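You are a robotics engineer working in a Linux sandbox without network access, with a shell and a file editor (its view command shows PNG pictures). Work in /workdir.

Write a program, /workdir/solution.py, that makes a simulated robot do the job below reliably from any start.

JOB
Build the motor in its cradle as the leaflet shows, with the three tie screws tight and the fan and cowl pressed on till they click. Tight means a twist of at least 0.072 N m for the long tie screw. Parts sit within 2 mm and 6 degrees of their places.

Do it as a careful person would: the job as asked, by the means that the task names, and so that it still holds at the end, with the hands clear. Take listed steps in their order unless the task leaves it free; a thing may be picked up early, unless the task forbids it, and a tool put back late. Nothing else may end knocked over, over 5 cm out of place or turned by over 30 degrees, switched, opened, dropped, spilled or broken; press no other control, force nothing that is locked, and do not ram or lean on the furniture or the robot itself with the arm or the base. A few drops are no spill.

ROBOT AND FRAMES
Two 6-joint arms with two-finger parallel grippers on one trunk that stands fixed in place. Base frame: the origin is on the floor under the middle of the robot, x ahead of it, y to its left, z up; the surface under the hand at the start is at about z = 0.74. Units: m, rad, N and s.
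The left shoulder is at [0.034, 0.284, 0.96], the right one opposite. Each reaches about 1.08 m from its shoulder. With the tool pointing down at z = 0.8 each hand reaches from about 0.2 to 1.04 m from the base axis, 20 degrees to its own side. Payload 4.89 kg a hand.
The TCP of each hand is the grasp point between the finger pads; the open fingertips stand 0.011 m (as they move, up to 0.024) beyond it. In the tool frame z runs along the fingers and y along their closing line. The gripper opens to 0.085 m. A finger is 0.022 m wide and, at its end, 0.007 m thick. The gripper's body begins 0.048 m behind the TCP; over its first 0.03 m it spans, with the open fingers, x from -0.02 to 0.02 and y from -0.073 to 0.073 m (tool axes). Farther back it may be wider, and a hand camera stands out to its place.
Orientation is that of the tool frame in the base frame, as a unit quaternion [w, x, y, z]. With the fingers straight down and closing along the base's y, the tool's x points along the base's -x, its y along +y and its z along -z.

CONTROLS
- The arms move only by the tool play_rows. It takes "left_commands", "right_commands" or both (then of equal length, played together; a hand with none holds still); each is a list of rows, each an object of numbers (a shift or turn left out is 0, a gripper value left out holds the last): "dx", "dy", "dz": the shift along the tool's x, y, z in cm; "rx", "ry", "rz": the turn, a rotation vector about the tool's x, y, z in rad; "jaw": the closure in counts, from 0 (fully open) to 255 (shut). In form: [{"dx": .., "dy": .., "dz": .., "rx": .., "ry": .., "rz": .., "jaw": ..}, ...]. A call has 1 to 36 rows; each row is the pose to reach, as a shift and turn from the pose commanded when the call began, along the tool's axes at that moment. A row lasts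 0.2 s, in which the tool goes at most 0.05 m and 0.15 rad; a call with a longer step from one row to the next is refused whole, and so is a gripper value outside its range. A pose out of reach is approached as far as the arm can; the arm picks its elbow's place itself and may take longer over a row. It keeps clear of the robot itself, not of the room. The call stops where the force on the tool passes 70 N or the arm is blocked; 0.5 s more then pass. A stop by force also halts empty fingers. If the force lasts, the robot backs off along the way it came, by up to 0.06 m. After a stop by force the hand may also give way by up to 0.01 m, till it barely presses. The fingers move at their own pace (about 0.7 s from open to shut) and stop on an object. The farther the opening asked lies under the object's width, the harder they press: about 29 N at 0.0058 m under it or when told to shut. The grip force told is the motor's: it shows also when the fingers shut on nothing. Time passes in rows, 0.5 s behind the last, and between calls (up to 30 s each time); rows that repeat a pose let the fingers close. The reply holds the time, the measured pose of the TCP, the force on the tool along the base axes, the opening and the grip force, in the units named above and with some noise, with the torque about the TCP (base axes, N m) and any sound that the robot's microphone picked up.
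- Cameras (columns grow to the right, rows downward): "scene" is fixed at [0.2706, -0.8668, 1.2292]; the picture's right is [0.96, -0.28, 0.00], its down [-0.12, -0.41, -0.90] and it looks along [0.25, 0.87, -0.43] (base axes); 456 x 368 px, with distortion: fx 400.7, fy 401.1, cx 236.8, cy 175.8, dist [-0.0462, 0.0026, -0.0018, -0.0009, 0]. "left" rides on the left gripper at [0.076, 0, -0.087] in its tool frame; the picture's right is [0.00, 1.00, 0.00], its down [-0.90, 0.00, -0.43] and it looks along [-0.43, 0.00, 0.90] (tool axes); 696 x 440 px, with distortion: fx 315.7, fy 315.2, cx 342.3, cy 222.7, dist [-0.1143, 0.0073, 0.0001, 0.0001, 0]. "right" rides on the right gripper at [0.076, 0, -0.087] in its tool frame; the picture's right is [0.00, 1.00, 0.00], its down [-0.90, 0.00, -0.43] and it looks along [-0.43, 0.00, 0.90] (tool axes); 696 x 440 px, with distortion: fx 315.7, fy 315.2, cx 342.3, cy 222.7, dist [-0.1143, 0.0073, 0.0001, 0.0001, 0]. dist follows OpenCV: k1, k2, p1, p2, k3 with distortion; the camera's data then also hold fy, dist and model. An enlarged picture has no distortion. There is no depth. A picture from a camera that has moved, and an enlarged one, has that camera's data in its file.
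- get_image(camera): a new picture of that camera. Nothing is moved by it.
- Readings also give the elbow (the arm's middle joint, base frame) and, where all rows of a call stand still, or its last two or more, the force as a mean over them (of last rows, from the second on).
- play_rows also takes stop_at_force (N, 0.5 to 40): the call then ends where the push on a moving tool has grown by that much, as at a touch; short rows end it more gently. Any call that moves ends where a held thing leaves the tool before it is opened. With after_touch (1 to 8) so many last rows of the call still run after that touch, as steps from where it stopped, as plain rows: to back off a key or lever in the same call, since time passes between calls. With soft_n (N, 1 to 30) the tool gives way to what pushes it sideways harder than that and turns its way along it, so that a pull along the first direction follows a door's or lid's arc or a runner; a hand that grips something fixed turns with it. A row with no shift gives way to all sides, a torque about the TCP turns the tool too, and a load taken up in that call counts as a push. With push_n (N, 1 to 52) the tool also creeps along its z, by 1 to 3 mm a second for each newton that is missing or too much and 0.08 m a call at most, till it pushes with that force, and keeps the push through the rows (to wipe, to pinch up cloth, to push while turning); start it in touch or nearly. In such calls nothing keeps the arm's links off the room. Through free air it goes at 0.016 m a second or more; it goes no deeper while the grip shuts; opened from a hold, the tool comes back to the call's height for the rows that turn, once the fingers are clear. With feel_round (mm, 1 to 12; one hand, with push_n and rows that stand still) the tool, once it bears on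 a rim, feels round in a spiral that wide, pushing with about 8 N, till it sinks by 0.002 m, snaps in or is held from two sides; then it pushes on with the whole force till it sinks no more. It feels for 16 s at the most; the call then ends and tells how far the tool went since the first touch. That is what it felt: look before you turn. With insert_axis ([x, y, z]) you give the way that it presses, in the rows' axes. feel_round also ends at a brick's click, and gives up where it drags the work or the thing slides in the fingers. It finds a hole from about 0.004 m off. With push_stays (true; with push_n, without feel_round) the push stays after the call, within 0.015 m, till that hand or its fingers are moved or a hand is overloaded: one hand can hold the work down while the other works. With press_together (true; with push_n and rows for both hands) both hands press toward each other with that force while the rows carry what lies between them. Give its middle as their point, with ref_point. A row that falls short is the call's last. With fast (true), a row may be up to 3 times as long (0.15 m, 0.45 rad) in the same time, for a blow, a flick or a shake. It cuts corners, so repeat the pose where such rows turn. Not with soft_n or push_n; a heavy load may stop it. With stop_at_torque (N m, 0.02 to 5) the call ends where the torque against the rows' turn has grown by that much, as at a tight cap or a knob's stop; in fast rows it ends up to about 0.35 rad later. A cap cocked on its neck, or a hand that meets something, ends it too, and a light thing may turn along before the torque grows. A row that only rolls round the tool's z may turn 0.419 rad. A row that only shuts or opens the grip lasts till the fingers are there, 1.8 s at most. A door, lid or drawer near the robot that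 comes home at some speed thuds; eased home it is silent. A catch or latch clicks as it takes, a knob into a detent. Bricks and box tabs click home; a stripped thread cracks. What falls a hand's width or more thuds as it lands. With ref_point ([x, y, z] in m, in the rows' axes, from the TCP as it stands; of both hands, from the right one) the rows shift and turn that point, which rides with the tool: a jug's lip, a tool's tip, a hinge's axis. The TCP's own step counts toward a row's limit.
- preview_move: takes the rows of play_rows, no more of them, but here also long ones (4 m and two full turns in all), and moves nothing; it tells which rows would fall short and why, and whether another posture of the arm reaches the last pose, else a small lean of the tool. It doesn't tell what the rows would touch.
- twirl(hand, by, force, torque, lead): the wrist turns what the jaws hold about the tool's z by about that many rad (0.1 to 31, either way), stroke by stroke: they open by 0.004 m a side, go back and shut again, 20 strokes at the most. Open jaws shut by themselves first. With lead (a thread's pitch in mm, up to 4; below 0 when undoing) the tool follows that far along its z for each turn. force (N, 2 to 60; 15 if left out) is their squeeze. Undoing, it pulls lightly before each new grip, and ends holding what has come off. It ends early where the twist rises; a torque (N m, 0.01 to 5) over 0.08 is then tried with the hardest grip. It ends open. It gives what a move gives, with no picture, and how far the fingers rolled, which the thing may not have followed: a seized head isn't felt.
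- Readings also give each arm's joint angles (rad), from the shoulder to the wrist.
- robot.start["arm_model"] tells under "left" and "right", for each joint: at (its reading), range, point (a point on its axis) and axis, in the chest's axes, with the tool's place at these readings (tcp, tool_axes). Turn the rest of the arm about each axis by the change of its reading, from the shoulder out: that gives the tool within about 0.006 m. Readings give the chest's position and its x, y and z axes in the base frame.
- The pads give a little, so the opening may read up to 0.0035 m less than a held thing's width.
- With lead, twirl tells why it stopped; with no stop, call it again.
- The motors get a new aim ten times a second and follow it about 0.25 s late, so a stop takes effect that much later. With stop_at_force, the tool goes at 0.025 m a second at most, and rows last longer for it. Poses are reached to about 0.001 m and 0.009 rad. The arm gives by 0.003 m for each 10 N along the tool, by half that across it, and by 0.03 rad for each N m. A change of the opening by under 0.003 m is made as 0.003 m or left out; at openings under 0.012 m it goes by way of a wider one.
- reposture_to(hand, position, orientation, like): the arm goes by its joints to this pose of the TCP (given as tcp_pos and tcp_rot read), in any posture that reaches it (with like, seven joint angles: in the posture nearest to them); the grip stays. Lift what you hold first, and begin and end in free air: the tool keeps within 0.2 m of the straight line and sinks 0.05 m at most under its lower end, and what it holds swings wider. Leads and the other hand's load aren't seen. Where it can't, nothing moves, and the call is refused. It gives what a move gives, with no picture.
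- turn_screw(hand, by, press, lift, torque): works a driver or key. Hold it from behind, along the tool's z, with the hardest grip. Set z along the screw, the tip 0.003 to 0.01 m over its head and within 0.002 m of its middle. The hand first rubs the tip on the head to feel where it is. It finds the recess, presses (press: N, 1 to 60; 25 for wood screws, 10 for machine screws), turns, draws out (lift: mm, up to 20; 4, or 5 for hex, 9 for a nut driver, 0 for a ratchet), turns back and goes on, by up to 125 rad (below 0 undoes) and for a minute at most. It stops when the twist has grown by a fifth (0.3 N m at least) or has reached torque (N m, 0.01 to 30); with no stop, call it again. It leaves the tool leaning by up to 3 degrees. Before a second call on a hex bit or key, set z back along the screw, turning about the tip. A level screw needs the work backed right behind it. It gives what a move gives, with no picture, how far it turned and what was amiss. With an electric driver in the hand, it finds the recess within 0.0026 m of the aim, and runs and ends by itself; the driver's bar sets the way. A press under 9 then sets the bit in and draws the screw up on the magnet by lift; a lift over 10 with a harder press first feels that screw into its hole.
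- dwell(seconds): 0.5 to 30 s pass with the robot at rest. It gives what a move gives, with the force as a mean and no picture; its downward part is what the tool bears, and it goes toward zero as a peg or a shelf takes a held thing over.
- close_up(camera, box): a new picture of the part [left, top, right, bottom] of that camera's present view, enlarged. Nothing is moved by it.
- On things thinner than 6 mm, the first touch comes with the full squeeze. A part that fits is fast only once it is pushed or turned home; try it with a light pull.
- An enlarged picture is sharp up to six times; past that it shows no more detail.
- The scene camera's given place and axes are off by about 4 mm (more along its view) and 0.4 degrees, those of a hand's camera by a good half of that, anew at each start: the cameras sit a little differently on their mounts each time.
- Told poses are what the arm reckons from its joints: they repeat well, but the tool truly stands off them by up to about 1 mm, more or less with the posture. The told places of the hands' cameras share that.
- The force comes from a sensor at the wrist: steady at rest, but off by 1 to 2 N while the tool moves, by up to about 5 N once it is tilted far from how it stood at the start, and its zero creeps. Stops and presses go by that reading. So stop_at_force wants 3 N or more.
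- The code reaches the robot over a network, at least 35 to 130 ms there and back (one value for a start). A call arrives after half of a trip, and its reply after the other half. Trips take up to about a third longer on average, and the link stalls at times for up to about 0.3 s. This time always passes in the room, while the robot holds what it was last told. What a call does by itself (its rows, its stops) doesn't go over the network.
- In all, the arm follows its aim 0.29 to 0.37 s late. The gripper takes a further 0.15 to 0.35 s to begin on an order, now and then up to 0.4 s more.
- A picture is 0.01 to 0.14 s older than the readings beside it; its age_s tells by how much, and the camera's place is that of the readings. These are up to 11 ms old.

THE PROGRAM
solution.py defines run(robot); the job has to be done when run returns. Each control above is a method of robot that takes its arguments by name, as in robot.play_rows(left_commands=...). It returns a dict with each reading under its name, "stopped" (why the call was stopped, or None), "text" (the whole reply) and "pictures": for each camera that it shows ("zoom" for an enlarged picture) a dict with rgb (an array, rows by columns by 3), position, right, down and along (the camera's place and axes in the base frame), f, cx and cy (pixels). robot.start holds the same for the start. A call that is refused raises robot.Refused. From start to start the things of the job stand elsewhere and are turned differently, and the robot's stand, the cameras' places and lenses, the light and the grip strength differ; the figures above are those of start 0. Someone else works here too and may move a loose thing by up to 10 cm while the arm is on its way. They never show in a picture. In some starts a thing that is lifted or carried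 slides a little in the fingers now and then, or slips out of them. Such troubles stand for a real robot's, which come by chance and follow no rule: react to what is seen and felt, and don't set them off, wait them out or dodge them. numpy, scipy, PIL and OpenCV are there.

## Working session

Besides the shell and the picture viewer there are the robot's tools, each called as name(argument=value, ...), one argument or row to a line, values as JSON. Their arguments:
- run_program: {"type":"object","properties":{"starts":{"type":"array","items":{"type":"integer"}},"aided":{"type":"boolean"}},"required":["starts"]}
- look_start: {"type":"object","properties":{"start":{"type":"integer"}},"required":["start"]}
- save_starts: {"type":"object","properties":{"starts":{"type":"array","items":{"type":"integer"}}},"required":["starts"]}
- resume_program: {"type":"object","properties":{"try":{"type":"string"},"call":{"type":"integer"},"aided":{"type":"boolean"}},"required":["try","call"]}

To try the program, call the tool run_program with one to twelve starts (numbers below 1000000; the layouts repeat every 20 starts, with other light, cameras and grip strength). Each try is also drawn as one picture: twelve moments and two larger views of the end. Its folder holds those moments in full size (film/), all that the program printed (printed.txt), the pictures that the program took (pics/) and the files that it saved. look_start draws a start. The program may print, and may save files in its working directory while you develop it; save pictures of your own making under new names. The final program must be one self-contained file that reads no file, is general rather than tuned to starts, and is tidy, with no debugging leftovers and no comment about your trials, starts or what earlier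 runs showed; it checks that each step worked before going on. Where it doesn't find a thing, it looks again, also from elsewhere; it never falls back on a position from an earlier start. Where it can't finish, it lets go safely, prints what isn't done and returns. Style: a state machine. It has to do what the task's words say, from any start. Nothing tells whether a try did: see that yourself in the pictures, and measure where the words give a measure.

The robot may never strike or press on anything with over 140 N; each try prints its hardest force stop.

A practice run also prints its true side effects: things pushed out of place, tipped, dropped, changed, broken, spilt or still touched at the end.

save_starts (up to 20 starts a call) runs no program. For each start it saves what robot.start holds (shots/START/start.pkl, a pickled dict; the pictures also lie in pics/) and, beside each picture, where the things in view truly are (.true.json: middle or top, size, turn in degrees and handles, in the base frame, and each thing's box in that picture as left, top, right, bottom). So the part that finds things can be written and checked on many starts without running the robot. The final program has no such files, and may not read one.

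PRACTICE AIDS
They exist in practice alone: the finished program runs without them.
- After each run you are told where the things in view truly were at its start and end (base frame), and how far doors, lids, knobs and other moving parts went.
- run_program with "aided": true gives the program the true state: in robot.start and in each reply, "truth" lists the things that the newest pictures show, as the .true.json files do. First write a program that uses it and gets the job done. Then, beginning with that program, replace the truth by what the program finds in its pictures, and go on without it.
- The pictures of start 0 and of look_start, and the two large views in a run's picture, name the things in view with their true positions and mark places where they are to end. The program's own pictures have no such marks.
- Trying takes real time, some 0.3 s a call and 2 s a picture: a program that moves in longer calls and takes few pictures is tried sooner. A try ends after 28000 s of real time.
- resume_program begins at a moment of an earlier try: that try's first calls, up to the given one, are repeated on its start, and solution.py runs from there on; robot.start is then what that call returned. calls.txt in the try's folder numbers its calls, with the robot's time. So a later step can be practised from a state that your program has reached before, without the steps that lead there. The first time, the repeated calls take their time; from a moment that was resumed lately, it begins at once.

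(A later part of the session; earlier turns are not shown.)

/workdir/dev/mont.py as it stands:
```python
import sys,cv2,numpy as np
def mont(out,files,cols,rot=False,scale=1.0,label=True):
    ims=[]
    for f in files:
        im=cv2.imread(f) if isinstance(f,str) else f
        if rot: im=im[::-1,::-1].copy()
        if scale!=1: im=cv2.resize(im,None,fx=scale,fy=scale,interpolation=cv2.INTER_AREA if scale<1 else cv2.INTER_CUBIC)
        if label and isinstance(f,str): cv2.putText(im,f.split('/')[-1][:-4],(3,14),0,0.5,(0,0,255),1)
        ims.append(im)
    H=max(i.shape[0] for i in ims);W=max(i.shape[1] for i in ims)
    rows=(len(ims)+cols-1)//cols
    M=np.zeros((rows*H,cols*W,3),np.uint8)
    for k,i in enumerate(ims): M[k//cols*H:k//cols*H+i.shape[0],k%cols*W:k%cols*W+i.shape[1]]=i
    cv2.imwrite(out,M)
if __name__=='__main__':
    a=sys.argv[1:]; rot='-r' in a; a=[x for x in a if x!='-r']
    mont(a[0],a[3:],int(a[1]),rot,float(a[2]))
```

run_program(
  starts=[0],
  aided=true,
)

```text
start 0: the program ran to its end; ended at 101 s after 58 calls; force stops 0; side effects: none; picture: runs/033_start0/film.png
truly, at the start (base frame, m): round motor flange middle [0.356, 0.097, 0.752], turned -95.0 degrees; small sealed bearing middle [0.336, 0.321, 0.744], turned -122.0 degrees; small sealed bearing middle [0.413, 0.394, 0.744], turned -104.0 degrees; finned motor stator middle [0.567, 0.148, 0.773], turned -80.0 degrees; motor rotor middle [0.495, 0.315, 0.81], turned -90.0 degrees; motor end shield middle [0.358, -0.033, 0.759], turned -105.0 degrees; rubber shaft seal middle [0.423, -0.266, 0.744], turned -88.0 degrees; long tie screw middle [0.525, -0.127, 0.776], turned -90.0 degrees; long tie screw middle [0.525, -0.165, 0.776], turned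 -90.0 degrees; long tie screw middle [0.525, -0.203, 0.776], turned -90.0 degrees; cooling fan middle [0.38, -0.164, 0.746], turned -120.0 degrees; fan cowl middle [0.363, -0.362, 0.76], turned -114.0 degrees; cross screwdriver middle [0.518, -0.295, 0.845], turned 102.0 degrees; masking tape middle [0.805, -0.335, 0.752], turned -84.0 degrees; marker pen middle [0.805, -0.505, 0.749], turned -25.0 degrees; leaflet middle [0.784, 0.003, 0.873], turned -85.0 degrees
truly, at the end (base frame, m): round motor flange middle [0.356, 0.097, 0.752], turned -95.0 degrees; small sealed bearing middle [0.336, 0.321, 0.744], turned -122.0 degrees; small sealed bearing middle [0.413, 0.394, 0.744], turned -104.0 degrees; finned motor stator middle [0.567, 0.148, 0.773], turned -80.0 degrees; motor rotor middle [0.495, 0.315, 0.81], turned -90.0 degrees; motor end shield middle [0.358, -0.033, 0.759], turned -105.0 degrees; rubber shaft seal middle [0.423, -0.266, 0.744], turned -88.0 degrees; long tie screw middle [0.525, -0.127, 0.776], turned -90.0 degrees; long tie screw middle [0.525, -0.165, 0.776], turned -90.0 degrees; long tie screw middle [0.525, -0.203, 0.776], turned -90.0 degrees; cooling fan middle [0.38, -0.164, 0.746], turned -120.0 degrees; fan cowl middle [0.363, -0.362, 0.76], turned -114.0 degrees; cross screwdriver middle [0.518, -0.295, 0.845], turned 102.0 degrees
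ow 10 (row 10: joint 6 at its end (1 is at the shoulder); short by 0.007 m and 0.07 rad; another posture of the arm reaches the last pose)
[0.35, 0.1, 0.78] 178 left hand would fall short: row 10, 11, 12 (row 10: joint 6 at its end (1 is at the shoulder); short by 0.008 m and 0.087 rad; another posture of the arm reaches the last pose)
[0.5, 0.3, 0.78] -178 left hand would fall short: row 12 (row 12: joint 6 at its end (1 is at the shoulder); short by 0.005 m and 0.07 rad; another posture of the arm reaches the last pose)
[0.5, 0.3, 0.78] -150 every row is in reach
[0.5, 0.3, 0.78] 150 every row is in reach
[0.5, 0.3, 0.78] 178 every row is in reach
move -90 90 True None  1.0, -0.001] right_wrist_force: [-0.2, -0.6, 0.7] right_moment: [0.1, -0.01, -0.01] right_gripper_width: 0.0852 right_finger_force: 0.1 right_joint angles: [-0.164, -0.283, 0.0, 1.92, 1.639, 1.573, -0.164] right_elbow: [-0.055, -0.394, 1.368] left joints allow a turn about the tool's z of: [0.0, -6.109] chest position: [-0.0003, 0.0, 0.96] chest axes: [[1.0, -0.0001, 0.0001], [0.0001, 1.0, 0.0], [-0.0001, 0.0, 1.0]]
  R 90 True None [0.4502 0.0901 1.0495] [-0.3 -0.3  0. ]
  R 0 True None [0.4506 0.0899 1.0499] [-0.1 -0.1  0.2]
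  R -90 True None [0.4501 0.0901 1.0498] [-0.1 -0.1  0.4]
move -90 135 False None  right_wrist_force: [-0.2, -0.5, 0.0] right_moment: [0.06, -0.01, -0.01] right_gripper_width: 0.0231 right_finger_force: 0.0 right_joint angles: [-0.035, -0.215, 0.0, 1.485, 1.271, 1.573, -0.033] right_elbow: [-0.03, -0.41, 1.375] left joints allow a turn about the tool's z of: [3.491, -2.618] chest position: [-0.0002, -0.0001, 0.96] chest axes: [[1.0, -0.0001, 0.0001], [0.0001, 1.0, 0.0001], [-0.0001, -0.0001, 1.0]]
  R 90 True None [0.45   0.0898 1.1699] [ 0.5 -0.1 -0.5]
  R 0 True None [0.4498 0.09   1.17  ] [ 0.1 -0.4  0.3]
  R -90 True None [0.4498 0.0903 1.17  ] [-0.2 -0.3  0.1]
move 90 -90 False None [0.0, 0.004, 1.0, 0.001] right_wrist_force: [0.0, -0.1, 0.1] right_moment: [0.04, 0.0, -0.01] right_gripper_width: 0.0231 right_finger_force: 0.1 right_joint angles: [-0.037, -0.213, 0.0, 1.482, 1.271, 1.569, -0.031] right_elbow: [-0.0291, -0.4101, 1.375] left joints allow a turn about the tool's z of: [4.712, -1.222] chest position: [-0.0003, 0.0, 0.96] chest axes: [[1.0, 0.0, 0.0], [0.0, 1.0, 0.0], [0.0, 0.0, 1.0]]
  R 90 True None [0.4499 0.0897 1.0496] [-0.1 -0.1  0.6]
  R 0 True None [0.4503 0.0907 1.0495] [0.  0.  0.2]
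  R -90 True None [0.45   0.0902 1.0498] [-0.1 -0.6  0.4]
```

```bash
cd /workdir; cut -c1-230 runs/033_start0/printed.txt | grep -v "^  R" | head -30; python3 dev/mont.py v/a.png 3 1.1 $(ls runs/033_start0/pics/*scene.png | tail -3)
```

```text
[0.42, 0.1, 0.98] -90 90 every row is in reach
[0.42, 0.1, 0.98] -45 90 left hand would fall short: row 9 (row 9: joint 4 at its end (1 is at the shoulder); short by 0.011 m and 0.14 rad; no clear posture reaches the last pose from here; it does with the tool turned by [0.14, 
[0.42, 0.1, 0.98] 0 90 every row is in reach
[0.42, 0.1, 0.98] 90 -90 every row is in reach
[0.42, 0.1, 0.98] 135 -90 left hand would fall short: row 14, 15 (row 14: joint 4 at its end (1 is at the shoulder); short by 0.003 m and 0.052 rad; another posture of the arm reaches the last pose)
[0.42, 0.1, 0.98] -90 135 left hand would fall short: row 11, 12, 13, 14, 15 (row 11: joint 4 at its end (1 is at the shoulder); short by 0.012 m and 0.192 rad; another posture of the arm reaches the last pose)
[0.42, 0.1, 0.98] -45 135 left hand would fall short: row 9, 10, 11, 12 (row 9: joint 4 at its end (1 is at the shoulder); short by 0.01 m and 0.157 rad; another posture of the arm reaches the last pose)
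[0.42, 0.1, 0.98] 90 -135 every row is in reach
[0.42, 0.1, 0.98] -90 170 left hand would fall short: row 10, 11, 12, 13, 14, 15, 16, 17 (row 10: joint 4 at its end (1 is at the shoulder); short by 0.006 m and 0.087 rad; another posture of the arm reaches the last pose)
[0.5, 0.2, 0.95] -90 90 every row is in reach
[0.5, 0.2, 0.95] -45 90 left hand would fall short: row 9 (row 9: joint 4 at its end (1 is at the shoulder); short by 0.005 m and 0.087 rad; no clear posture reaches the last pose from here; it does with the tool turned by [0.0, 0
[0.5, 0.2, 0.95] 0 90 left hand would fall short: row 6, 7 (row 6: joint 4 at its end (1 is at the shoulder); short by 0.004 m and 0.07 rad; no clear posture reaches the last pose from here; it does with the tool turned by [0.0, 0
[0.5, 0.2, 0.95] 90 -90 every row is in reach
[0.5, 0.2, 0.95] 135 -90 left hand would fall short: row 15 (row 15: joint 4 at its end (1 is at the shoulder); short by 0.003 m and 0.087 rad; another posture of the arm reaches the last pose)
[0.5, 0.2, 0.95] -90 135 left hand would fall short: row 10, 11, 12, 13, 14, 15 (row 10: the arm can't take that pose from this posture; short by 0.003 m and 0.07 rad; another posture of the arm reaches the last pose)
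[0.5, 0.2, 0.95] -45 135 left hand would fall short: row 9, 10, 11, 12 (row 9: joint 4 at its end (1 is at the shoulder); short by 0.01 m and 0.209 rad; another posture of the arm reaches the last pose)
[0.5, 0.2, 0.95] 90 -135 every row is in reach
[0.5, 0.2, 0.95] -90 170 left hand would fall short: row 10, 11, 12, 13, 14, 15, 16, 17 (row 10: joint 4 at its end (1 is at the shoulder); short by 0.008 m and 0.157 rad; another posture of the arm reaches the last pose)
[0.35, 0.1, 0.78] -178 every row is in reach
[0.35, 0.1, 0.78] -150 every row is in reach
[0.35, 0.1, 0.78] 150 left hand would fall short: row 10 (row 10: joint 6 at its end (1 is at the shoulder); short by 0.007 m and 0.07 rad; another posture of the arm reaches the last pose)
[0.35, 0.1, 0.78] 178 left hand would fall short: row 10, 11, 12 (row 10: joint 6 at its end (1 is at the shoulder); short by 0.008 m and 0.087 rad; another posture of the arm reaches the last pose)
[0.5, 0.3, 0.78] -178 left hand would fall short: row 12 (row 12: joint 6 at its end (1 is at the shoulder); short by 0.005 m and 0.07 rad; another posture of the arm reaches the last pose)
[0.5, 0.3, 0.78] -150 every row is in reach
[0.5, 0.3, 0.78] 150 every row is in reach
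[0.5, 0.3, 0.78] 178 every row is in reach
move -90 90 True None  1.0, -0.001] right_wrist_force: [-0.2, -0.6, 0.7] right_moment: [0.1, -0.01, -0.01] right_gripper_width: 0.0852 right_finger_force: 0.1 right_joint angles: [-0.164, -0.283, 0.0, 1.92, 1.639, 1.573, -0.164] r
move -90 135 False None  right_wrist_force: [-0.2, -0.5, 0.0] right_moment: [0.06, -0.01, -0.01] right_gripper_width: 0.0231 right_finger_force: 0.0 right_joint angles: [-0.035, -0.215, 0.0, 1.485, 1.271, 1.573, -0.033] right_elbo
move 90 -90 False None [0.0, 0.004, 1.0, 0.001] right_wrist_force: [0.0, -0.1, 0.1] right_moment: [0.04, 0.0, -0.01] right_gripper_width: 0.0231 right_finger_force: 0.1 right_joint angles: [-0.037, -0.213, 0.0, 1.482, 1.271, 1.569
```

View /workdir/v/a.png

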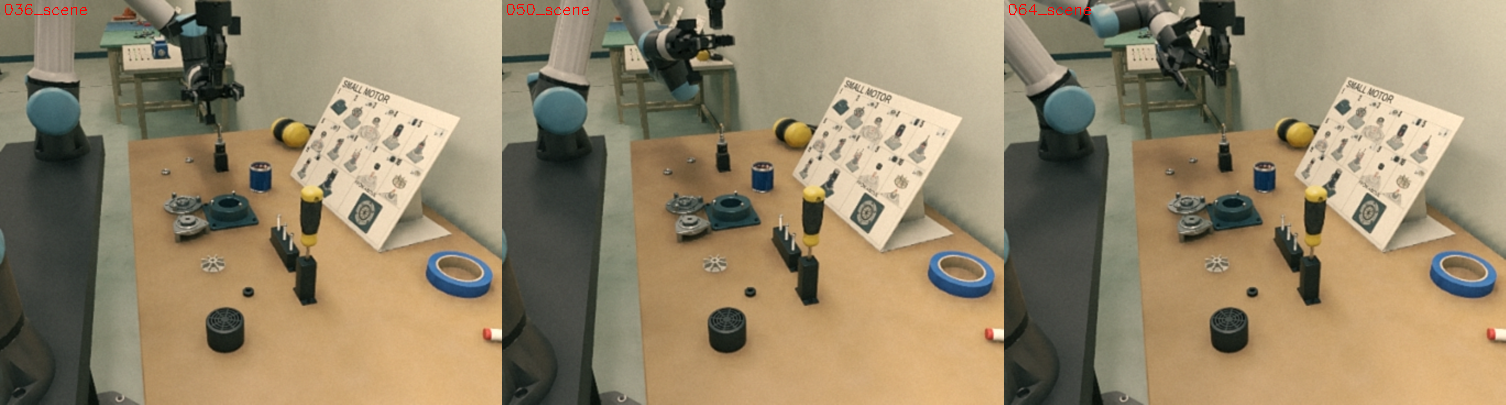

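```bash
cd /workdir; ls; wc -l src/*.py dev/*.py; cat dev/build.sh; cat src/a_head.py src/b_shape.py
```

```text
dev
pics
runs
shots
solution.py
src
start0
v
    85 src/a_head.py
   124 src/b_shape.py
    61 src/b_table.py
   277 src/c_vision.py
   141 src/d_arm.py
   104 src/e_bench.py
   409 src/f_task.py
    57 dev/base0.py
     2 dev/cfg.py
    31 dev/cfg_driver.py
    16 dev/cfg_side.py
   279 dev/f_task_old.py
    80 dev/geo.py
   115 dev/log.py
    17 dev/mont.py
    23 dev/rect.py
    22 dev/sl.py
     6 dev/sub.py
     7 dev/t1.py
    14 dev/t10.py
     7 dev/t11.py
    15 dev/t12.py
    26 dev/t2.py
    34 dev/t3.py
    18 dev/t4.py
    16 dev/t5.py
    13 dev/t6.py
     5 dev/t7.py
    23 dev/t8.py
    10 dev/t9.py
    22 dev/x1.py
     7 dev/x2.py
    13 dev/x3.py
    15 dev/x4.py
    21 dev/x5.py
  2115 total
#!/bin/bash
# usage: build.sh [extra files]  -> solution.py
cd /workdir; cat src/[a-z]_*.py "$@" > solution.py
"""Builds the small motor in its cradle as the leaflet shows.

The hand cameras find every part by fitting its edges.  A state machine takes
the parts in the leaflet's order; each step looks again before it grips, checks
the part in the fingers, sets it by feel and checks the result in a picture.
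"""
import cv2
import numpy as np
from scipy.spatial.transform import Rotation

MM = 1e-3
DEG = np.pi / 180
UP = np.array([0.0, 0.0, 1.0])
DOWN = np.diag([-1.0, 1.0, -1.0])             # tool axes with the fingers straight down
TABLE = 0.74                                  # the table's height as told; calibration refines it
FINEST = 7.5 / MM                             # pixels to the metre that a picture is enlarged to at most
WORK_AREA = np.array([[0.15, -0.6], [0.76, 0.6]])


# ------------------------------------------------------------------ geometry

def turn(vector):
    return Rotation.from_rotvec(vector).as_matrix()


def turn_vector(matrix):
    return Rotation.from_matrix(matrix).as_rotvec()


def yawed(angle):
    return turn(UP * angle)


def wrap(angle, period=2 * np.pi):
    return (angle + period / 2) % period - period / 2


def unit(vector):
    return vector / np.maximum(np.linalg.norm(vector, axis=-1, keepdims=True), 1e-12)


def norm(vector):
    return float(np.linalg.norm(vector))


class Pose:
    """A place p and axes R."""

    def __init__(self, p=(0, 0, 0), R=None):
        self.p = np.array(p, float)
        self.R = np.eye(3) if R is None else np.array(R, float)

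    def __mul__(self, other):
        return Pose(self.at(other.p), self.R @ other.R)

    def inverse(self):
        return Pose(-self.R.T @ self.p, self.R.T)

    def at(self, points):
        return np.asarray(points, float) @ self.R.T + self.p

    def local(self, points):
        return (np.asarray(points, float) - self.p) @ self.R

    def moved(self, shift):
        return Pose(self.p + shift, self.R)

    def raised(self, height):
        return self.moved(UP * height)

    @property
    def yaw(self):
        return float(np.arctan2(self.R[1, 0], self.R[0, 0]))

    @property
    def tilt(self):
        return float(np.arccos(np.clip(self.R[2, 2], -1, 1)))


def swung(pose, pivot, foot):
    """The pose, swung about a point of its own till its foot points at a place."""
    middle = pose.at(pivot)
    axes = turn(np.cross(unit(pose.p - middle), unit(foot - middle))) @ pose.R
    return Pose(middle - axes @ pivot, axes)


# -------------------------------------------------------------------- shapes

class Shape:
    """The edges and solids of a thing, given in mm about its axis, z up from its foot.

    Its first top rings show from above.  It looks the same after a turn by period degrees (0: by any turn).
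    It waits on the table, or in a stand: a shape whose own foot is sunk below the thing's.
    With lobes, its rings swell by these shares twice and four times a turn.
    """

    def __init__(self, name, radius=0, height=0, top=0, period=0, stand=None, sunk=0, lobes=(0, 0)):
        self.name, self.radius, self.height, self.lobes = name, radius * MM, height * MM, lobes
        self.top, self.period, self.stand, self.sunk = top, period * DEG, stand, sunk * MM
        self.middle = UP * self.height / 2
        self.rings, self.lines, self.walls, self.tubes, self.boxes = [], [], [], [], []

    @staticmethod
    def spots(at):
        """The axis itself, or the places (distance, first angle, count) evenly round it."""
        if at is None:
            return [(0.0, 0.0)]
        distance, first, count = at
        angles = first * DEG + np.arange(count) * 2 * np.pi / count
        return list(zip(distance * np.cos(angles), distance * np.sin(angles)))

    def ring(self, *radius_heights, at=None, arc=(0, 360)):
        for radius, z in radius_heights:
            for x, y in self.spots(at):
                phase = np.arctan2(y, x)
                self.rings.append((x * MM, y * MM, radius * MM, z * MM, phase + arc[0] * DEG, phase + arc[1] * DEG))
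        return self

    def line(self, *corners, count=1):
        """A chain of straight edges, repeated count times round the axis."""
        for k in range(count):
            chain = np.array(corners, float) * MM @ yawed(2 * np.pi * k / count).T
            self.lines += zip(chain[:-1], chain[1:])
        return self

    def tube(self, inner, outer, foot, top, at=None, wall=True):
        """A solid that hides what is behind it; with wall, its contour is an edge."""
        for x, y in self.spots(at):
            self.tubes.append(np.array([x, y, inner, outer, foot, top]) * MM)
            if wall:
                self.wall((outer, foot), (outer, top), at=(np.hypot(x, y), np.arctan2(y, x) / DEG, 1))
        return self

    def wall(self, lower, upper, at=None):
        for x, y in self.spots(at):
            self.walls.append(np.array([x, y, *lower, *upper]) * MM)
        return self

    def box(self, low, high, count=1):
        for k in range(count):
            self.boxes.append((np.array(low) * MM, np.array(high) * MM, yawed(2 * np.pi * k / count)))
        return self

    def hull(self, pose):
        """Points that span the thing at a pose."""
        return pose.at([[x * self.radius, y * self.radius, z] for x, y in ((1, 0), (0, 1), (-1, 0), (0, -1))
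                        for z in (0, self.height)])

    def turns(self, pose):
        """The pose with every yaw that needs a try of its own."""
        count = max(1, round(self.period / (3 * DEG)))
        return [Pose(pose.p, pose.R @ yawed(self.period * (k - count // 2) / count)) for k in range(count)]

    def rim(self, angles):
        swell = 1 + self.lobes[0] * np.cos(2 * angles) + self.lobes[1] * np.cos(4 * angles)
        return np.column_stack([swell * np.cos(angles), swell * np.sin(angles), 0 * angles])

    def edges(self, eye, spacing):
        """Points along all edges as seen from eye, their directions and their edges' numbers."""
        points, tangents = [], []
        for x, y, radius, z, first, last in self.rings:
            count = max(4, int((last - first) * radius / spacing))
            angles = first + (np.arange(count) + 0.5) / count * (last - first)
            rim = self.rim(angles)
            points.append(radius * rim + [x, y, z])
            tangents.append(unit(self.rim(angles + 1e-3) - rim))
        lines = list(self.lines)
        for x, y, r0, z0, r1, z1 in self.walls:
            away = np.hypot(eye[0] - x, eye[1] - y)
            graze = (r0 + (eye[2] - z0) * (r1 - r0) / (z1 - z0)) / max(away, 1e-6)
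            for side in (-1, 1) if abs(graze) < 0.8 else ():
                angle = np.arctan2(eye[1] - y, eye[0] - x) + side * np.arccos(graze)
                cos, sin = np.cos(angle), np.sin(angle)
                lines.append((np.array([x + r0 * cos, y + r0 * sin, z0]), np.array([x + r1 * cos, y + r1 * sin, z1])))
        for start, end in lines:
            seen = norm(np.cross(end - start, unit(start - eye)))
            count = max(1, int(seen / spacing))
            points.append(start + np.outer((np.arange(count) + 0.5) / count, end - start))
            tangents.append(np.tile(unit(end - start), (count, 1)))
        tags = np.repeat(np.arange(len(points)), [len(p) for p in points])
        return np.vstack(points), np.vstack(tangents), tags

    def hides(self, points, eye, skin=0.35 * MM):
        """Which points have one of the solids between themselves and the eye."""
        ray = unit(eye - points) + 1e-9
        flat = np.sum(ray[:, :2] ** 2, 1)
        hidden = np.zeros(len(points), bool)

        def within(offset, radius):
            middle = -np.sum(offset * ray[:, :2], 1) / flat
            half = np.sqrt(np.maximum(middle ** 2 - (np.sum(offset ** 2, 1) - radius ** 2) / flat, 0))
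            return middle - half, middle + half

        for x, y, inner, outer, foot, top in self.tubes:
            low, high = (foot + skin - points[:, 2]) / ray[:, 2], (top - skin - points[:, 2]) / ray[:, 2]
            enter, leave = within(points[:, :2] - [x, y], outer - skin)
            enter = np.maximum(np.maximum(enter, np.minimum(low, high)), 0)
            leave = np.minimum(leave, np.maximum(low, high))
            depth = np.maximum(leave - enter, 0)
            if inner:
                first, last = within(points[:, :2] - [x, y], inner + skin)
                depth -= np.maximum(np.minimum(leave, last) - np.maximum(enter, first), 0)
            hidden |= depth > skin
        for low, high, axes in self.boxes:
            start, way = points @ axes, ray @ axes + 1e-9
            a, b = (low + skin - start) / way, (high - skin - start) / way
            hidden |= np.maximum(a, b).min(1) - np.maximum(np.minimum(a, b).max(1), 0) > skin
        return hidden
```

```bash
cd /workdir; cat src/b_table.py src/c_vision.py
```

```text
BOSSES, PINS = (38, 0, 3), (38, 60, 3)        # where the screws and the cradle's pins stand

PLATE = Shape("cradle's plate", 75, 6).tube(0, 60, 0, 6)
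STAND = Shape("rotor stand", 26, 42).tube(0, 19, 0, 42)
RACK = Shape("screw rack", 22, 36).tube(0, 12, 0, 36)
HOLDER = (Shape("screwdriver holder", 19, 74)
          .ring((4.2, 74)).line((13, -11, 74), (13, 11, 74), count=4).box((-13, -13, 0), (13, 13, 74)))
CRADLE = (Shape("cradle", 46, 46, top=2, period=120, stand=PLATE)
          .ring((45.7, 33.4), (26.25, 33.6)).tube(26, 46, 6, 34)
          .ring((3.15, 43.3), (1, 45.7), at=PINS).tube(0, 3.15, 34, 43.3, at=PINS))
FLANGE = (Shape("flange", 46, 24, top=4, period=120)
          .ring((45.55, 9.8), (30.35, 14), (14.05, 22), (5.5, 15), (16.1, 21.8), (6.48, 16), (13.05, 21), (29.2, 12.8))
          .ring((46, 4.5), (32.05, 10.3))
          .ring((5.85, 23.8), (4.8, 24), (2.6, 21.7), at=BOSSES).ring((3.65, 9.6), at=PINS)
          .tube(5.5, 46, 4, 10).tube(29.2, 32, 10, 13.8, wall=False).tube(5.5, 16.4, 10, 16, wall=False)
          .tube(13.1, 16.4, 10, 22).tube(3.6, 6.1, 10, 24, at=BOSSES))
BEARING = (Shape("bearing", 13, 8, top=3)
           .ring((12.5, 8), (10.92, 8), (7.18, 8), (5.6, 8), (12.94, 0.4)).tube(5.1, 13, 0, 8))
STATOR = (Shape("stator", 29, 66, top=2)
          .ring((25.85, 65.6), (28.8, 65), (29, 61.2), (29, 0.1), (26.2, 60.5))
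          .tube(26, 29, 0, 66).tube(16, 26, 12, 54, wall=False))
ROTOR = (Shape("rotor", 15.5, 130, top=2, stand=STAND, sunk=5)
         .ring((13.6, 75.5), (14.5, 74), (14.6, 71.5), (3.2, 130), (4.45, 128.3), (4.5, 123.6), (6.8, 88.5))
         .tube(0, 15.4, 42, 70).tube(0, 14.5, 38, 75.5, wall=False).tube(0, 7, 75.5, 88.5)
         .tube(0, 4.95, 88.5, 97.5).tube(0, 4.5, 97.5, 128.3))
SHIELD = (Shape("end shield", 44, 37, top=4, period=120)
          .ring((5.45, 36.8), (22.76, 30.05), (24.67, 30.05), (17.0, 36.7), (25.7, 29))
          .ring((2.56, 25.4), at=BOSSES).ring((5.88, 26), at=BOSSES, arc=(-47, 47))
          .line((42, 4.3, 26), (21.8, 23.2, 26), count=3).line((42, -4.3, 26), (21.8, -23.2, 26), count=3)
          .tube(5.4, 17.2, 26, 37).tube(22.7, 25.8, 26, 29.6, wall=False).tube(5.4, 32, 20, 26, wall=False)
          .tube(2.6, 6, 0, 26, at=BOSSES).box((20, -13, 20), (33, 13, 26), count=3))
SCREW = (Shape("tie screw", 4.5, 67, top=2, stand=RACK, sunk=3)
         .ring((3.25, 67), (4.35, 65.9), (4.4, 62.5)).tube(0, 4.4, 62.5, 66.5).tube(0, 2.45, 1, 62.5))
SEAL = (Shape("seal", 10, 9, top=3)
        .ring((10, 8.15), (9.2, 9), (5.46, 9), (4.64, 8.15), (10, 0.8), (4.64, 0.85)).tube(4.7, 10, 0, 9))
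FAN = (Shape("fan", 23, 13, top=3, period=45)
       .ring((22.96, 1.8), (8, 12.85), (4.63, 13)).tube(4.7, 8, 0, 13, wall=False).tube(4.7, 23, 0, 1.8, wall=False)
       .line((8, 0.8, 12), (22.8, 0.8, 12), (22.8, -0.8, 12), (8, -0.8, 12), count=8)
       .box((8, -0.8, 0), (22.8, 0.8, 12), count=8))
COWL = (Shape("cowl", 29, 40, top=4, period=45)
        .ring((23.96, 40), (20.88, 39.9), (19.14, 39.9), (15.87, 39.9), (14.13, 39.9), (10.85, 39.9), (29, 0))
        .line((6, 0.8, 39.9), (24, 0.8, 39.9), count=8).line((6, -0.8, 39.9), (24, -0.8, 39.9), count=8)
        .tube(0, 29, 0, 36).tube(0, 27, 36, 39.9, wall=False))
DRIVER = (Shape("screwdriver", 17, 206, top=1, period=180, stand=HOLDER, sunk=2, lobes=(0.027, -0.045))
          .ring((15.8, 200), (15.8, 190), (12, 128), (12.3, 108))
          .tube(0, 2.9, 8, 100).tube(0, 11.3, 109, 152, wall=False).tube(0, 15, 152, 199, wall=False))


def fingertip_reach(opening):
    """How far the fingertips stand beyond the TCP."""
    return float(np.interp(opening / MM, [0, 10, 18, 28, 38, 52, 65, 85],
                           [23.9, 24.0, 24.1, 23.6, 22.5, 20.2, 17.3, 10.7])) * MM


def fingers(opening):
    """The two fingers in the tool frame, a little larger than they are."""
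    inner, tip = opening / 2 / MM - 0.5, fingertip_reach(opening) / MM + 1
    return (Shape("fingers").box((-12, inner, tip - 39), (12, inner + 9, tip), count=2)
            .box((-12, inner, tip - 39), (12, inner + 16, tip - 6), count=2)
            .box((-21, inner, -60), (21, 74, tip - 38), count=2))

# -------------------------------------------------------------------- vision

class View:
    """An undistorted picture with its camera's pose and its brightness slopes."""

    def __init__(self, picture, mount=None, tint=None):
        rgb = np.ascontiguousarray(picture["rgb"])
        self.f, self.cx, self.cy = picture["f"], picture["cx"], picture["cy"]
        axes = np.column_stack([picture["right"], picture["down"], picture["along"]])
        self.told = Pose(picture["position"], Rotation.from_matrix(axes).as_matrix())
        self.camera = self.told * mount if mount else self.told
        self.image = cv2.GaussianBlur(rgb.astype(np.float32), (0, 0), 1.1)
        self.size = np.array(rgb.shape[1::-1])
        self.dx = cv2.Sobel(self.image, cv2.CV_32F, 1, 0, scale=1 / 8)
        self.dy = cv2.Sobel(self.image, cv2.CV_32F, 0, 1, scale=1 / 8)
        self.grain = max(0.35, float(np.percentile(np.linalg.norm(self.dx, axis=2), 30)) * 1.3)
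        self.tint, self.maps, self.blockers = tint, None, []

    def edge_maps(self):
        if self.maps is None:
            self.maps = direction_maps(self.dx / self.grain, self.dy / self.grain)
        return self.maps

    def table_colour(self):
        grid = np.stack(np.meshgrid(*np.linspace(*WORK_AREA, 60).T, [TABLE]), -1).reshape(-1, 3)
        uv = self.project(grid)
        return np.median(self.read(self.image, uv[self.inside(uv)]), axis=0)

    def bare(self, uv):
        """Which pixels have the table's colour, in light or shade."""
        shade = np.log((self.read(self.image, uv) + 8) / (self.tint + 8))
        grey = shade.mean(-1, keepdims=True)
        return (np.linalg.norm(shade - grey, axis=-1) < 0.16) & (grey[..., 0] > -0.75)

    def shows(self, uv, solids):
        """Which pixels one of the solids covers."""
        far = self.camera.p + self.rays(uv).reshape(-1, 3)
        covered = np.zeros(len(far), bool)
        for shape, pose in solids:
            covered |= shape.hides(pose.local(far), pose.local(self.camera.p))
        return covered.reshape(uv.shape[:-1])

    def project(self, points):
        local = self.camera.local(points)
        depth = np.maximum(local[..., 2:], 1e-3)
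        return local[..., :2] / depth * self.f + [self.cx, self.cy]

    def rays(self, uv):
        flat = (np.asarray(uv, float) - [self.cx, self.cy]) / self.f
        return np.concatenate([flat, np.ones_like(flat[..., :1])], -1) @ self.camera.R.T

    def on_level(self, uv, level):
        rays = self.rays(uv)
        return self.camera.p + rays * (level - self.camera.p[2]) / np.minimum(rays[..., 2:], -0.05)

    def inside(self, uv, margin=3):
        return np.all((uv >= margin) & (uv < self.size - margin), axis=-1)

    def scale(self, point):
        """Pixels to the metre at a point."""
        return self.f / max(self.camera.local(point)[2], 0.02)

    @staticmethod
    def read(image, uv):
        uv = np.asarray(uv, np.float32)
        flat = uv.reshape(-1, 2)
        padded = np.pad(flat, ((0, -len(flat) % 1024), (0, 0))).reshape(-1, 1024, 2)
        values = cv2.remap(image, padded, None, cv2.INTER_LINEAR, borderMode=cv2.BORDER_REPLICATE)
        return values.reshape(-1, *image.shape[2:])[:len(flat)].reshape(*uv.shape[:-1], *image.shape[2:])

    def slopes(self, uv, normal):
        """The slopes of the colours across and along an edge, in units of the grain."""
        dx, dy = self.read(self.dx, uv), self.read(self.dy, uv)
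        nx, ny = normal[..., :1], normal[..., 1:]
        return (dx * nx + dy * ny) / self.grain, (dy * nx - dx * ny) / self.grain


class Outline:
    """The edge points of a shape that a view shows, with their normals in the picture."""

    def __init__(self, view, shape, pose, blockers=(), spacing=5):
        eye = view.camera.p
        points, tangents, self.tags = shape.edges(pose.local(eye), spacing / view.scale(pose.at(shape.middle)))
        world = pose.at(points)
        uv = view.project(world)
        along = view.project(world + tangents @ pose.R.T * 1e-4) - uv
        keep = view.inside(uv) & ~shape.hides(points, pose.local(eye))
        for other, place in [*blockers, *view.blockers]:
            keep &= ~other.hides(place.local(world), place.local(eye))
        along = unit(along[keep])
        self.points, self.uv, self.tags = points[keep], uv[keep], self.tags[keep]
        self.normal = np.column_stack([-along[:, 1], along[:, 0]])


def edge_worth(across, along):
    """Between 0 and 1: how much the slopes look like an edge of the wanted direction."""
    across, along = np.sum(across ** 2, axis=-1), np.sum(along ** 2, axis=-1)
    return np.maximum(across - 3 * along, 0) / (across + along + 12)


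def nearest_edges(view, uv, normal, reach):
    """For each point the offset of the best edge within reach along its normal, and its weight."""
    steps = np.arange(-np.ceil(reach) - 1, np.ceil(reach) + 1.5, 0.5 if reach < 5 else 1.0)
    tangent = np.column_stack([normal[:, 1], -normal[:, 0]])
    line = uv[:, None] + steps[:, None] * normal[:, None]
    band = line[None] + np.array([-1.5, 0, 1.5])[:, None, None, None] * tangent[None, :, None]
    across, along = (slope.mean(0) for slope in view.slopes(band, normal[None, :, None]))
    strength, worth = np.linalg.norm(across, axis=-1), edge_worth(across, along)
    before, here, after = strength[:, :-2], strength[:, 1:-1], strength[:, 2:]
    merit = (here > before) * (here >= after) * worth[:, 1:-1] * here ** 0.3
    merit *= np.exp(-(steps[1:-1] / reach) ** 2 * 1.5)
    rows, best = np.arange(len(uv)), merit.argmax(1)
    before, here, after = before[rows, best], here[rows, best], after[rows, best]
    between = 0.5 * (after - before) / np.maximum(2 * here - before - after, 1e-6)
    offset = steps[1:-1][best] + np.clip(between, -0.5, 0.5) * (steps[1] - steps[0])
    return offset, worth[rows, best + 1] * (merit[rows, best] > 0)


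def edge_equations(view, outline, pose, reach):
    """Weighted equations of the edge offsets, in shifts and turns of the thing and of the camera."""
    world = pose.at(outline.points)
    offset, weight = nearest_edges(view, view.project(world), outline.normal, reach)
    local = view.camera.local(world)
    gain = np.column_stack([outline.normal, -np.sum(outline.normal * local[:, :2], 1) / local[:, 2]])
    metres = local[:, 2] / view.f
    outward = gain @ view.camera.R.T
    thing = np.hstack([outward, np.cross(world - pose.p, outward)])
    camera = -np.hstack([gain, np.cross(local, gain)])
    weight = weight / (1 + (offset / max(0.4 * reach, 0.8)) ** 2) ** 2
    return thing, camera, offset * metres, weight


def direction_maps(dx, dy, count=12):
    """For each of count directions, a picture of how well thin edges of that normal show."""
    xx, xy, yy = np.sum(dx * dx, 2), np.sum(dx * dy, 2), np.sum(dy * dy, 2)
    whole, maps = xx + yy, []
    for angle in np.arange(count) * np.pi / count:
        cos, sin = np.float32(np.cos(angle)), np.float32(np.sin(angle))
        across = cos * cos * xx + 2 * cos * sin * xy + sin * sin * yy
        around = cv2.blur(across, (7, 7))
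        maps.append(np.maximum(4 * across - 3 * whole, 0) / (0.7 * whole + 0.6 * around + 12))
    return np.array(maps)


def slide_scores(maps, uv, normal, reach):
    """The mean edge worth of an outline for each shift within reach (columns, rows)."""
    reach = np.asarray(reach, int)
    bins = np.round(np.arctan2(normal[:, 1], normal[:, 0]) / np.pi * len(maps)).astype(int) % len(maps)
    scores = np.zeros(2 * reach[::-1] + 1, np.float32)
    size = np.array(maps.shape[:0:-1])
    for point, k in zip(np.round(uv).astype(int), bins):
        low, high = np.maximum(point - reach, 0), np.minimum(point + reach + 1, size)
        if np.all(high > low):
            a, b = low - point + reach, high - point + reach
            scores[a[1]:b[1], a[0]:b[0]] += maps[k, low[1]:high[1], low[0]:high[0]]
    return scores / max(len(uv), 1)


def peaks(scores, count, apart):
    """The best local maxima as (score, column, row)."""
    rows, columns = np.nonzero(scores >= cv2.dilate(scores, np.ones((2 * apart + 1,) * 2, np.uint8)))
    order = np.argsort(-scores[rows, columns])[:count]
    return [(float(scores[rows[k], columns[k]]), columns[k], rows[k]) for k in order]


class Fit:
    """A pose measured in a view: how well its edges show, and how firmly they fix the pose."""

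    def __init__(self, pose, score=0.0, firmness=None):
        self.pose, self.score = pose, score
        self.firmness = np.zeros((6, 6)) if firmness is None else firmness


def slack(shift, swing, axes=np.eye(3), lever=(0, 0, 0)):
    """How far a pose may be off: mm along the axes, degrees about them round a pivot lever behind its foot."""
    effect = np.block([[axes, np.cross(axes.T, lever).T], [np.zeros((3, 3)), axes]])
    return effect @ np.diag(np.r_[np.multiply(shift, MM), np.multiply(swing, DEG)] ** 2) @ effect.T


def refine(view, shape, guess, spread, blockers=(), reaches=(6, 4, 3, 2, 1.5)):
    """Pulls a shape onto the edges near it, as far as the slack in spread lets it."""
    pose, prior = guess, np.linalg.inv(spread)
    for reach in reaches:
        outline = Outline(view, shape, pose, blockers)
        if len(outline.uv) < 12:
            return Fit(pose)
        thing, _, offset, weight = edge_equations(view, outline, pose, reach)
        weight = weight * min(1.0, 60 / len(weight)) / (0.15 * MM) ** 2
        firmness = thing.T @ (thing * weight[:, None])
        away = np.r_[pose.p - guess.p, turn_vector(pose.R @ guess.R.T)]
        step = np.linalg.solve(firmness + prior, thing.T @ (offset * weight) - prior @ away)
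        pose = Pose(pose.p + step[:3], turn(step[3:]) @ pose.R)
    offset, worth = nearest_edges(view, view.project(pose.at(outline.points)), outline.normal, 2)
    return Fit(pose, float(np.mean(worth * np.exp(-(offset / 1.3) ** 2))), firmness)


def match(view, shape, guess, spread, blockers=(), reach=4 * MM, variants=None, tries=3):
    """The best fit of a shape within reach of a guess, or of any variant of the guess."""
    found = []
    for start in variants or [guess]:
        outline = Outline(view, shape, start, blockers, spacing=7)
        if len(outline.uv) < 10:
            continue
        middle = start.at(outline.points.mean(0))
        pixels = int(min(reach * view.scale(middle), 150)) + 1
        scores = slide_scores(view.edge_maps(), outline.uv, outline.normal, (pixels, pixels))
        slope = (view.project(middle + np.eye(3) * 1e-4) - view.project(middle)).T / 1e-4
        loose = spread[:3, :3] @ slope.T
        for score, column, row in peaks(cv2.GaussianBlur(scores, (0, 0), 1.0), tries, 3):
            shift = loose @ np.linalg.solve(slope @ loose, [column - pixels, row - pixels])
            found.append((score, start.moved(shift)))
    found.sort(key=lambda item: -item[0])
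    fits = [refine(view, shape, pose, spread, blockers) for _, pose in found[:tries]]
    return max(fits, key=lambda fit: fit.score, default=Fit(guess))


def solve_mount(views, fits, start):
    """How the camera truly sits on its hand, and where the thing is that all views show."""
    spread = np.array([2.5 * MM] * 3 + [0.005] * 3 + [0.01] * 3 + [0.002, 0.002, 0.2])
    wobble = np.diag(np.square([0.25 * MM] * 3 + [0.002] * 3))
    matrix, pull = np.diag(1 / spread ** 2), np.zeros(12)
    for view, fit in zip(views, fits):
        axes, arm = view.told.R, fit.pose.p - view.told.p
        swing = np.cross(np.eye(3), arm).T
        effect = np.hstack([-np.block([[axes, swing @ axes], [np.zeros((3, 3)), axes]]), np.eye(6)])
        weight = np.linalg.inv(np.linalg.inv(fit.firmness + np.eye(6)) + wobble)
        matrix += effect.T @ weight @ effect
        pull += effect.T @ weight @ np.r_[fit.pose.p - start.p, turn_vector(fit.pose.R @ start.R.T)]
    found = np.linalg.solve(matrix, pull)
    return Pose(found[:3], turn(found[3:6])), Pose(start.p + found[6:9], yawed(start.yaw + found[11]))


def standing(shape, pose):
    """The stand of a thing that waits at a pose, as a list of solids."""
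    return [(shape.stand, pose.raised(-shape.sunk))] if shape.stand else []


def apartness(view, shape, pose):
    """Between 0 and 1: how well the thing covers the table and how much bare table is round it."""
    solids = [(shape, pose)] + standing(shape, pose)
    corners = view.project(np.vstack([solid.hull(place) for solid, place in solids]))
    pitch = (shape.stand or shape).radius / 14 * view.scale(pose.p)
    uv = np.stack(np.meshgrid(*(np.arange(a - 7 * pitch, b + 7 * pitch, pitch)
                                for a, b in zip(corners.min(0), corners.max(0)))), -1)
    away = cv2.distanceTransform(np.uint8(~view.shows(uv, solids)), cv2.DIST_L2, 3)
    seen, bare = view.inside(uv) & ~view.shows(uv, view.blockers), view.bare(uv)
    body, halo = away == 0, (away > 2.5) & (away < 4.5)
    return float(np.sum(body & seen & ~bare) / max(body.sum(), 1) * np.mean(bare[halo & seen].tolist() or [0]))


def sightings(view, shape, table, count=4):
    """Fits of a waiting thing at the places of a view where its top rings show best."""
    level = table + shape.sunk
    corners = view.on_level([[0, 0], [view.size[0], 0], view.size, [0, view.size[1]]], level + shape.rings[0][3])
    low, high = np.maximum(corners[:, :2].min(0), WORK_AREA[0]), np.minimum(corners[:, :2].max(0), WORK_AREA[1])
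    if np.any(high - low < 20 * MM):
        return []
    pitch = max(np.sqrt(np.prod(high - low)) / 500, min(shape.radius / 10, 1.25 * MM))
    grid = np.stack(np.meshgrid(*(np.arange(a, b, pitch) for a, b in zip(low, high))), -1)
    scores, planes = 0, {}
    for _, _, radius, z, _, _ in shape.rings[:shape.top]:
        key = round(z / (2 * MM))
        if key not in planes:
            flat = view.read(view.image, view.project(np.dstack([grid, np.full(grid.shape[:2], level + z)])))
            planes[key] = direction_maps(*(cv2.Sobel(flat, cv2.CV_32F, *way, scale=0.125 / view.grain)
                                           for way in ((1, 0), (0, 1))))
        angles = np.arange(24) * np.pi / 12
        normal, half = np.column_stack([np.cos(angles), np.sin(angles)]), np.array(grid.shape[1::-1]) // 2
        scores = scores + slide_scores(planes[key], half + normal * radius / pitch, normal, half)
    fits = []
    for _, column, row in peaks(cv2.GaussianBlur(scores, (0, 0), 0.7), count, 6):
        guess = Pose([*(low + pitch * np.array([column, row])), level])
        fits.append(match(view, shape, guess, slack((2, 2, 0.5), (0.1, 0.1, 3)), standing(shape, guess),
                          reach=3 * MM, variants=shape.turns(guess), tries=2))
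    return fits
```

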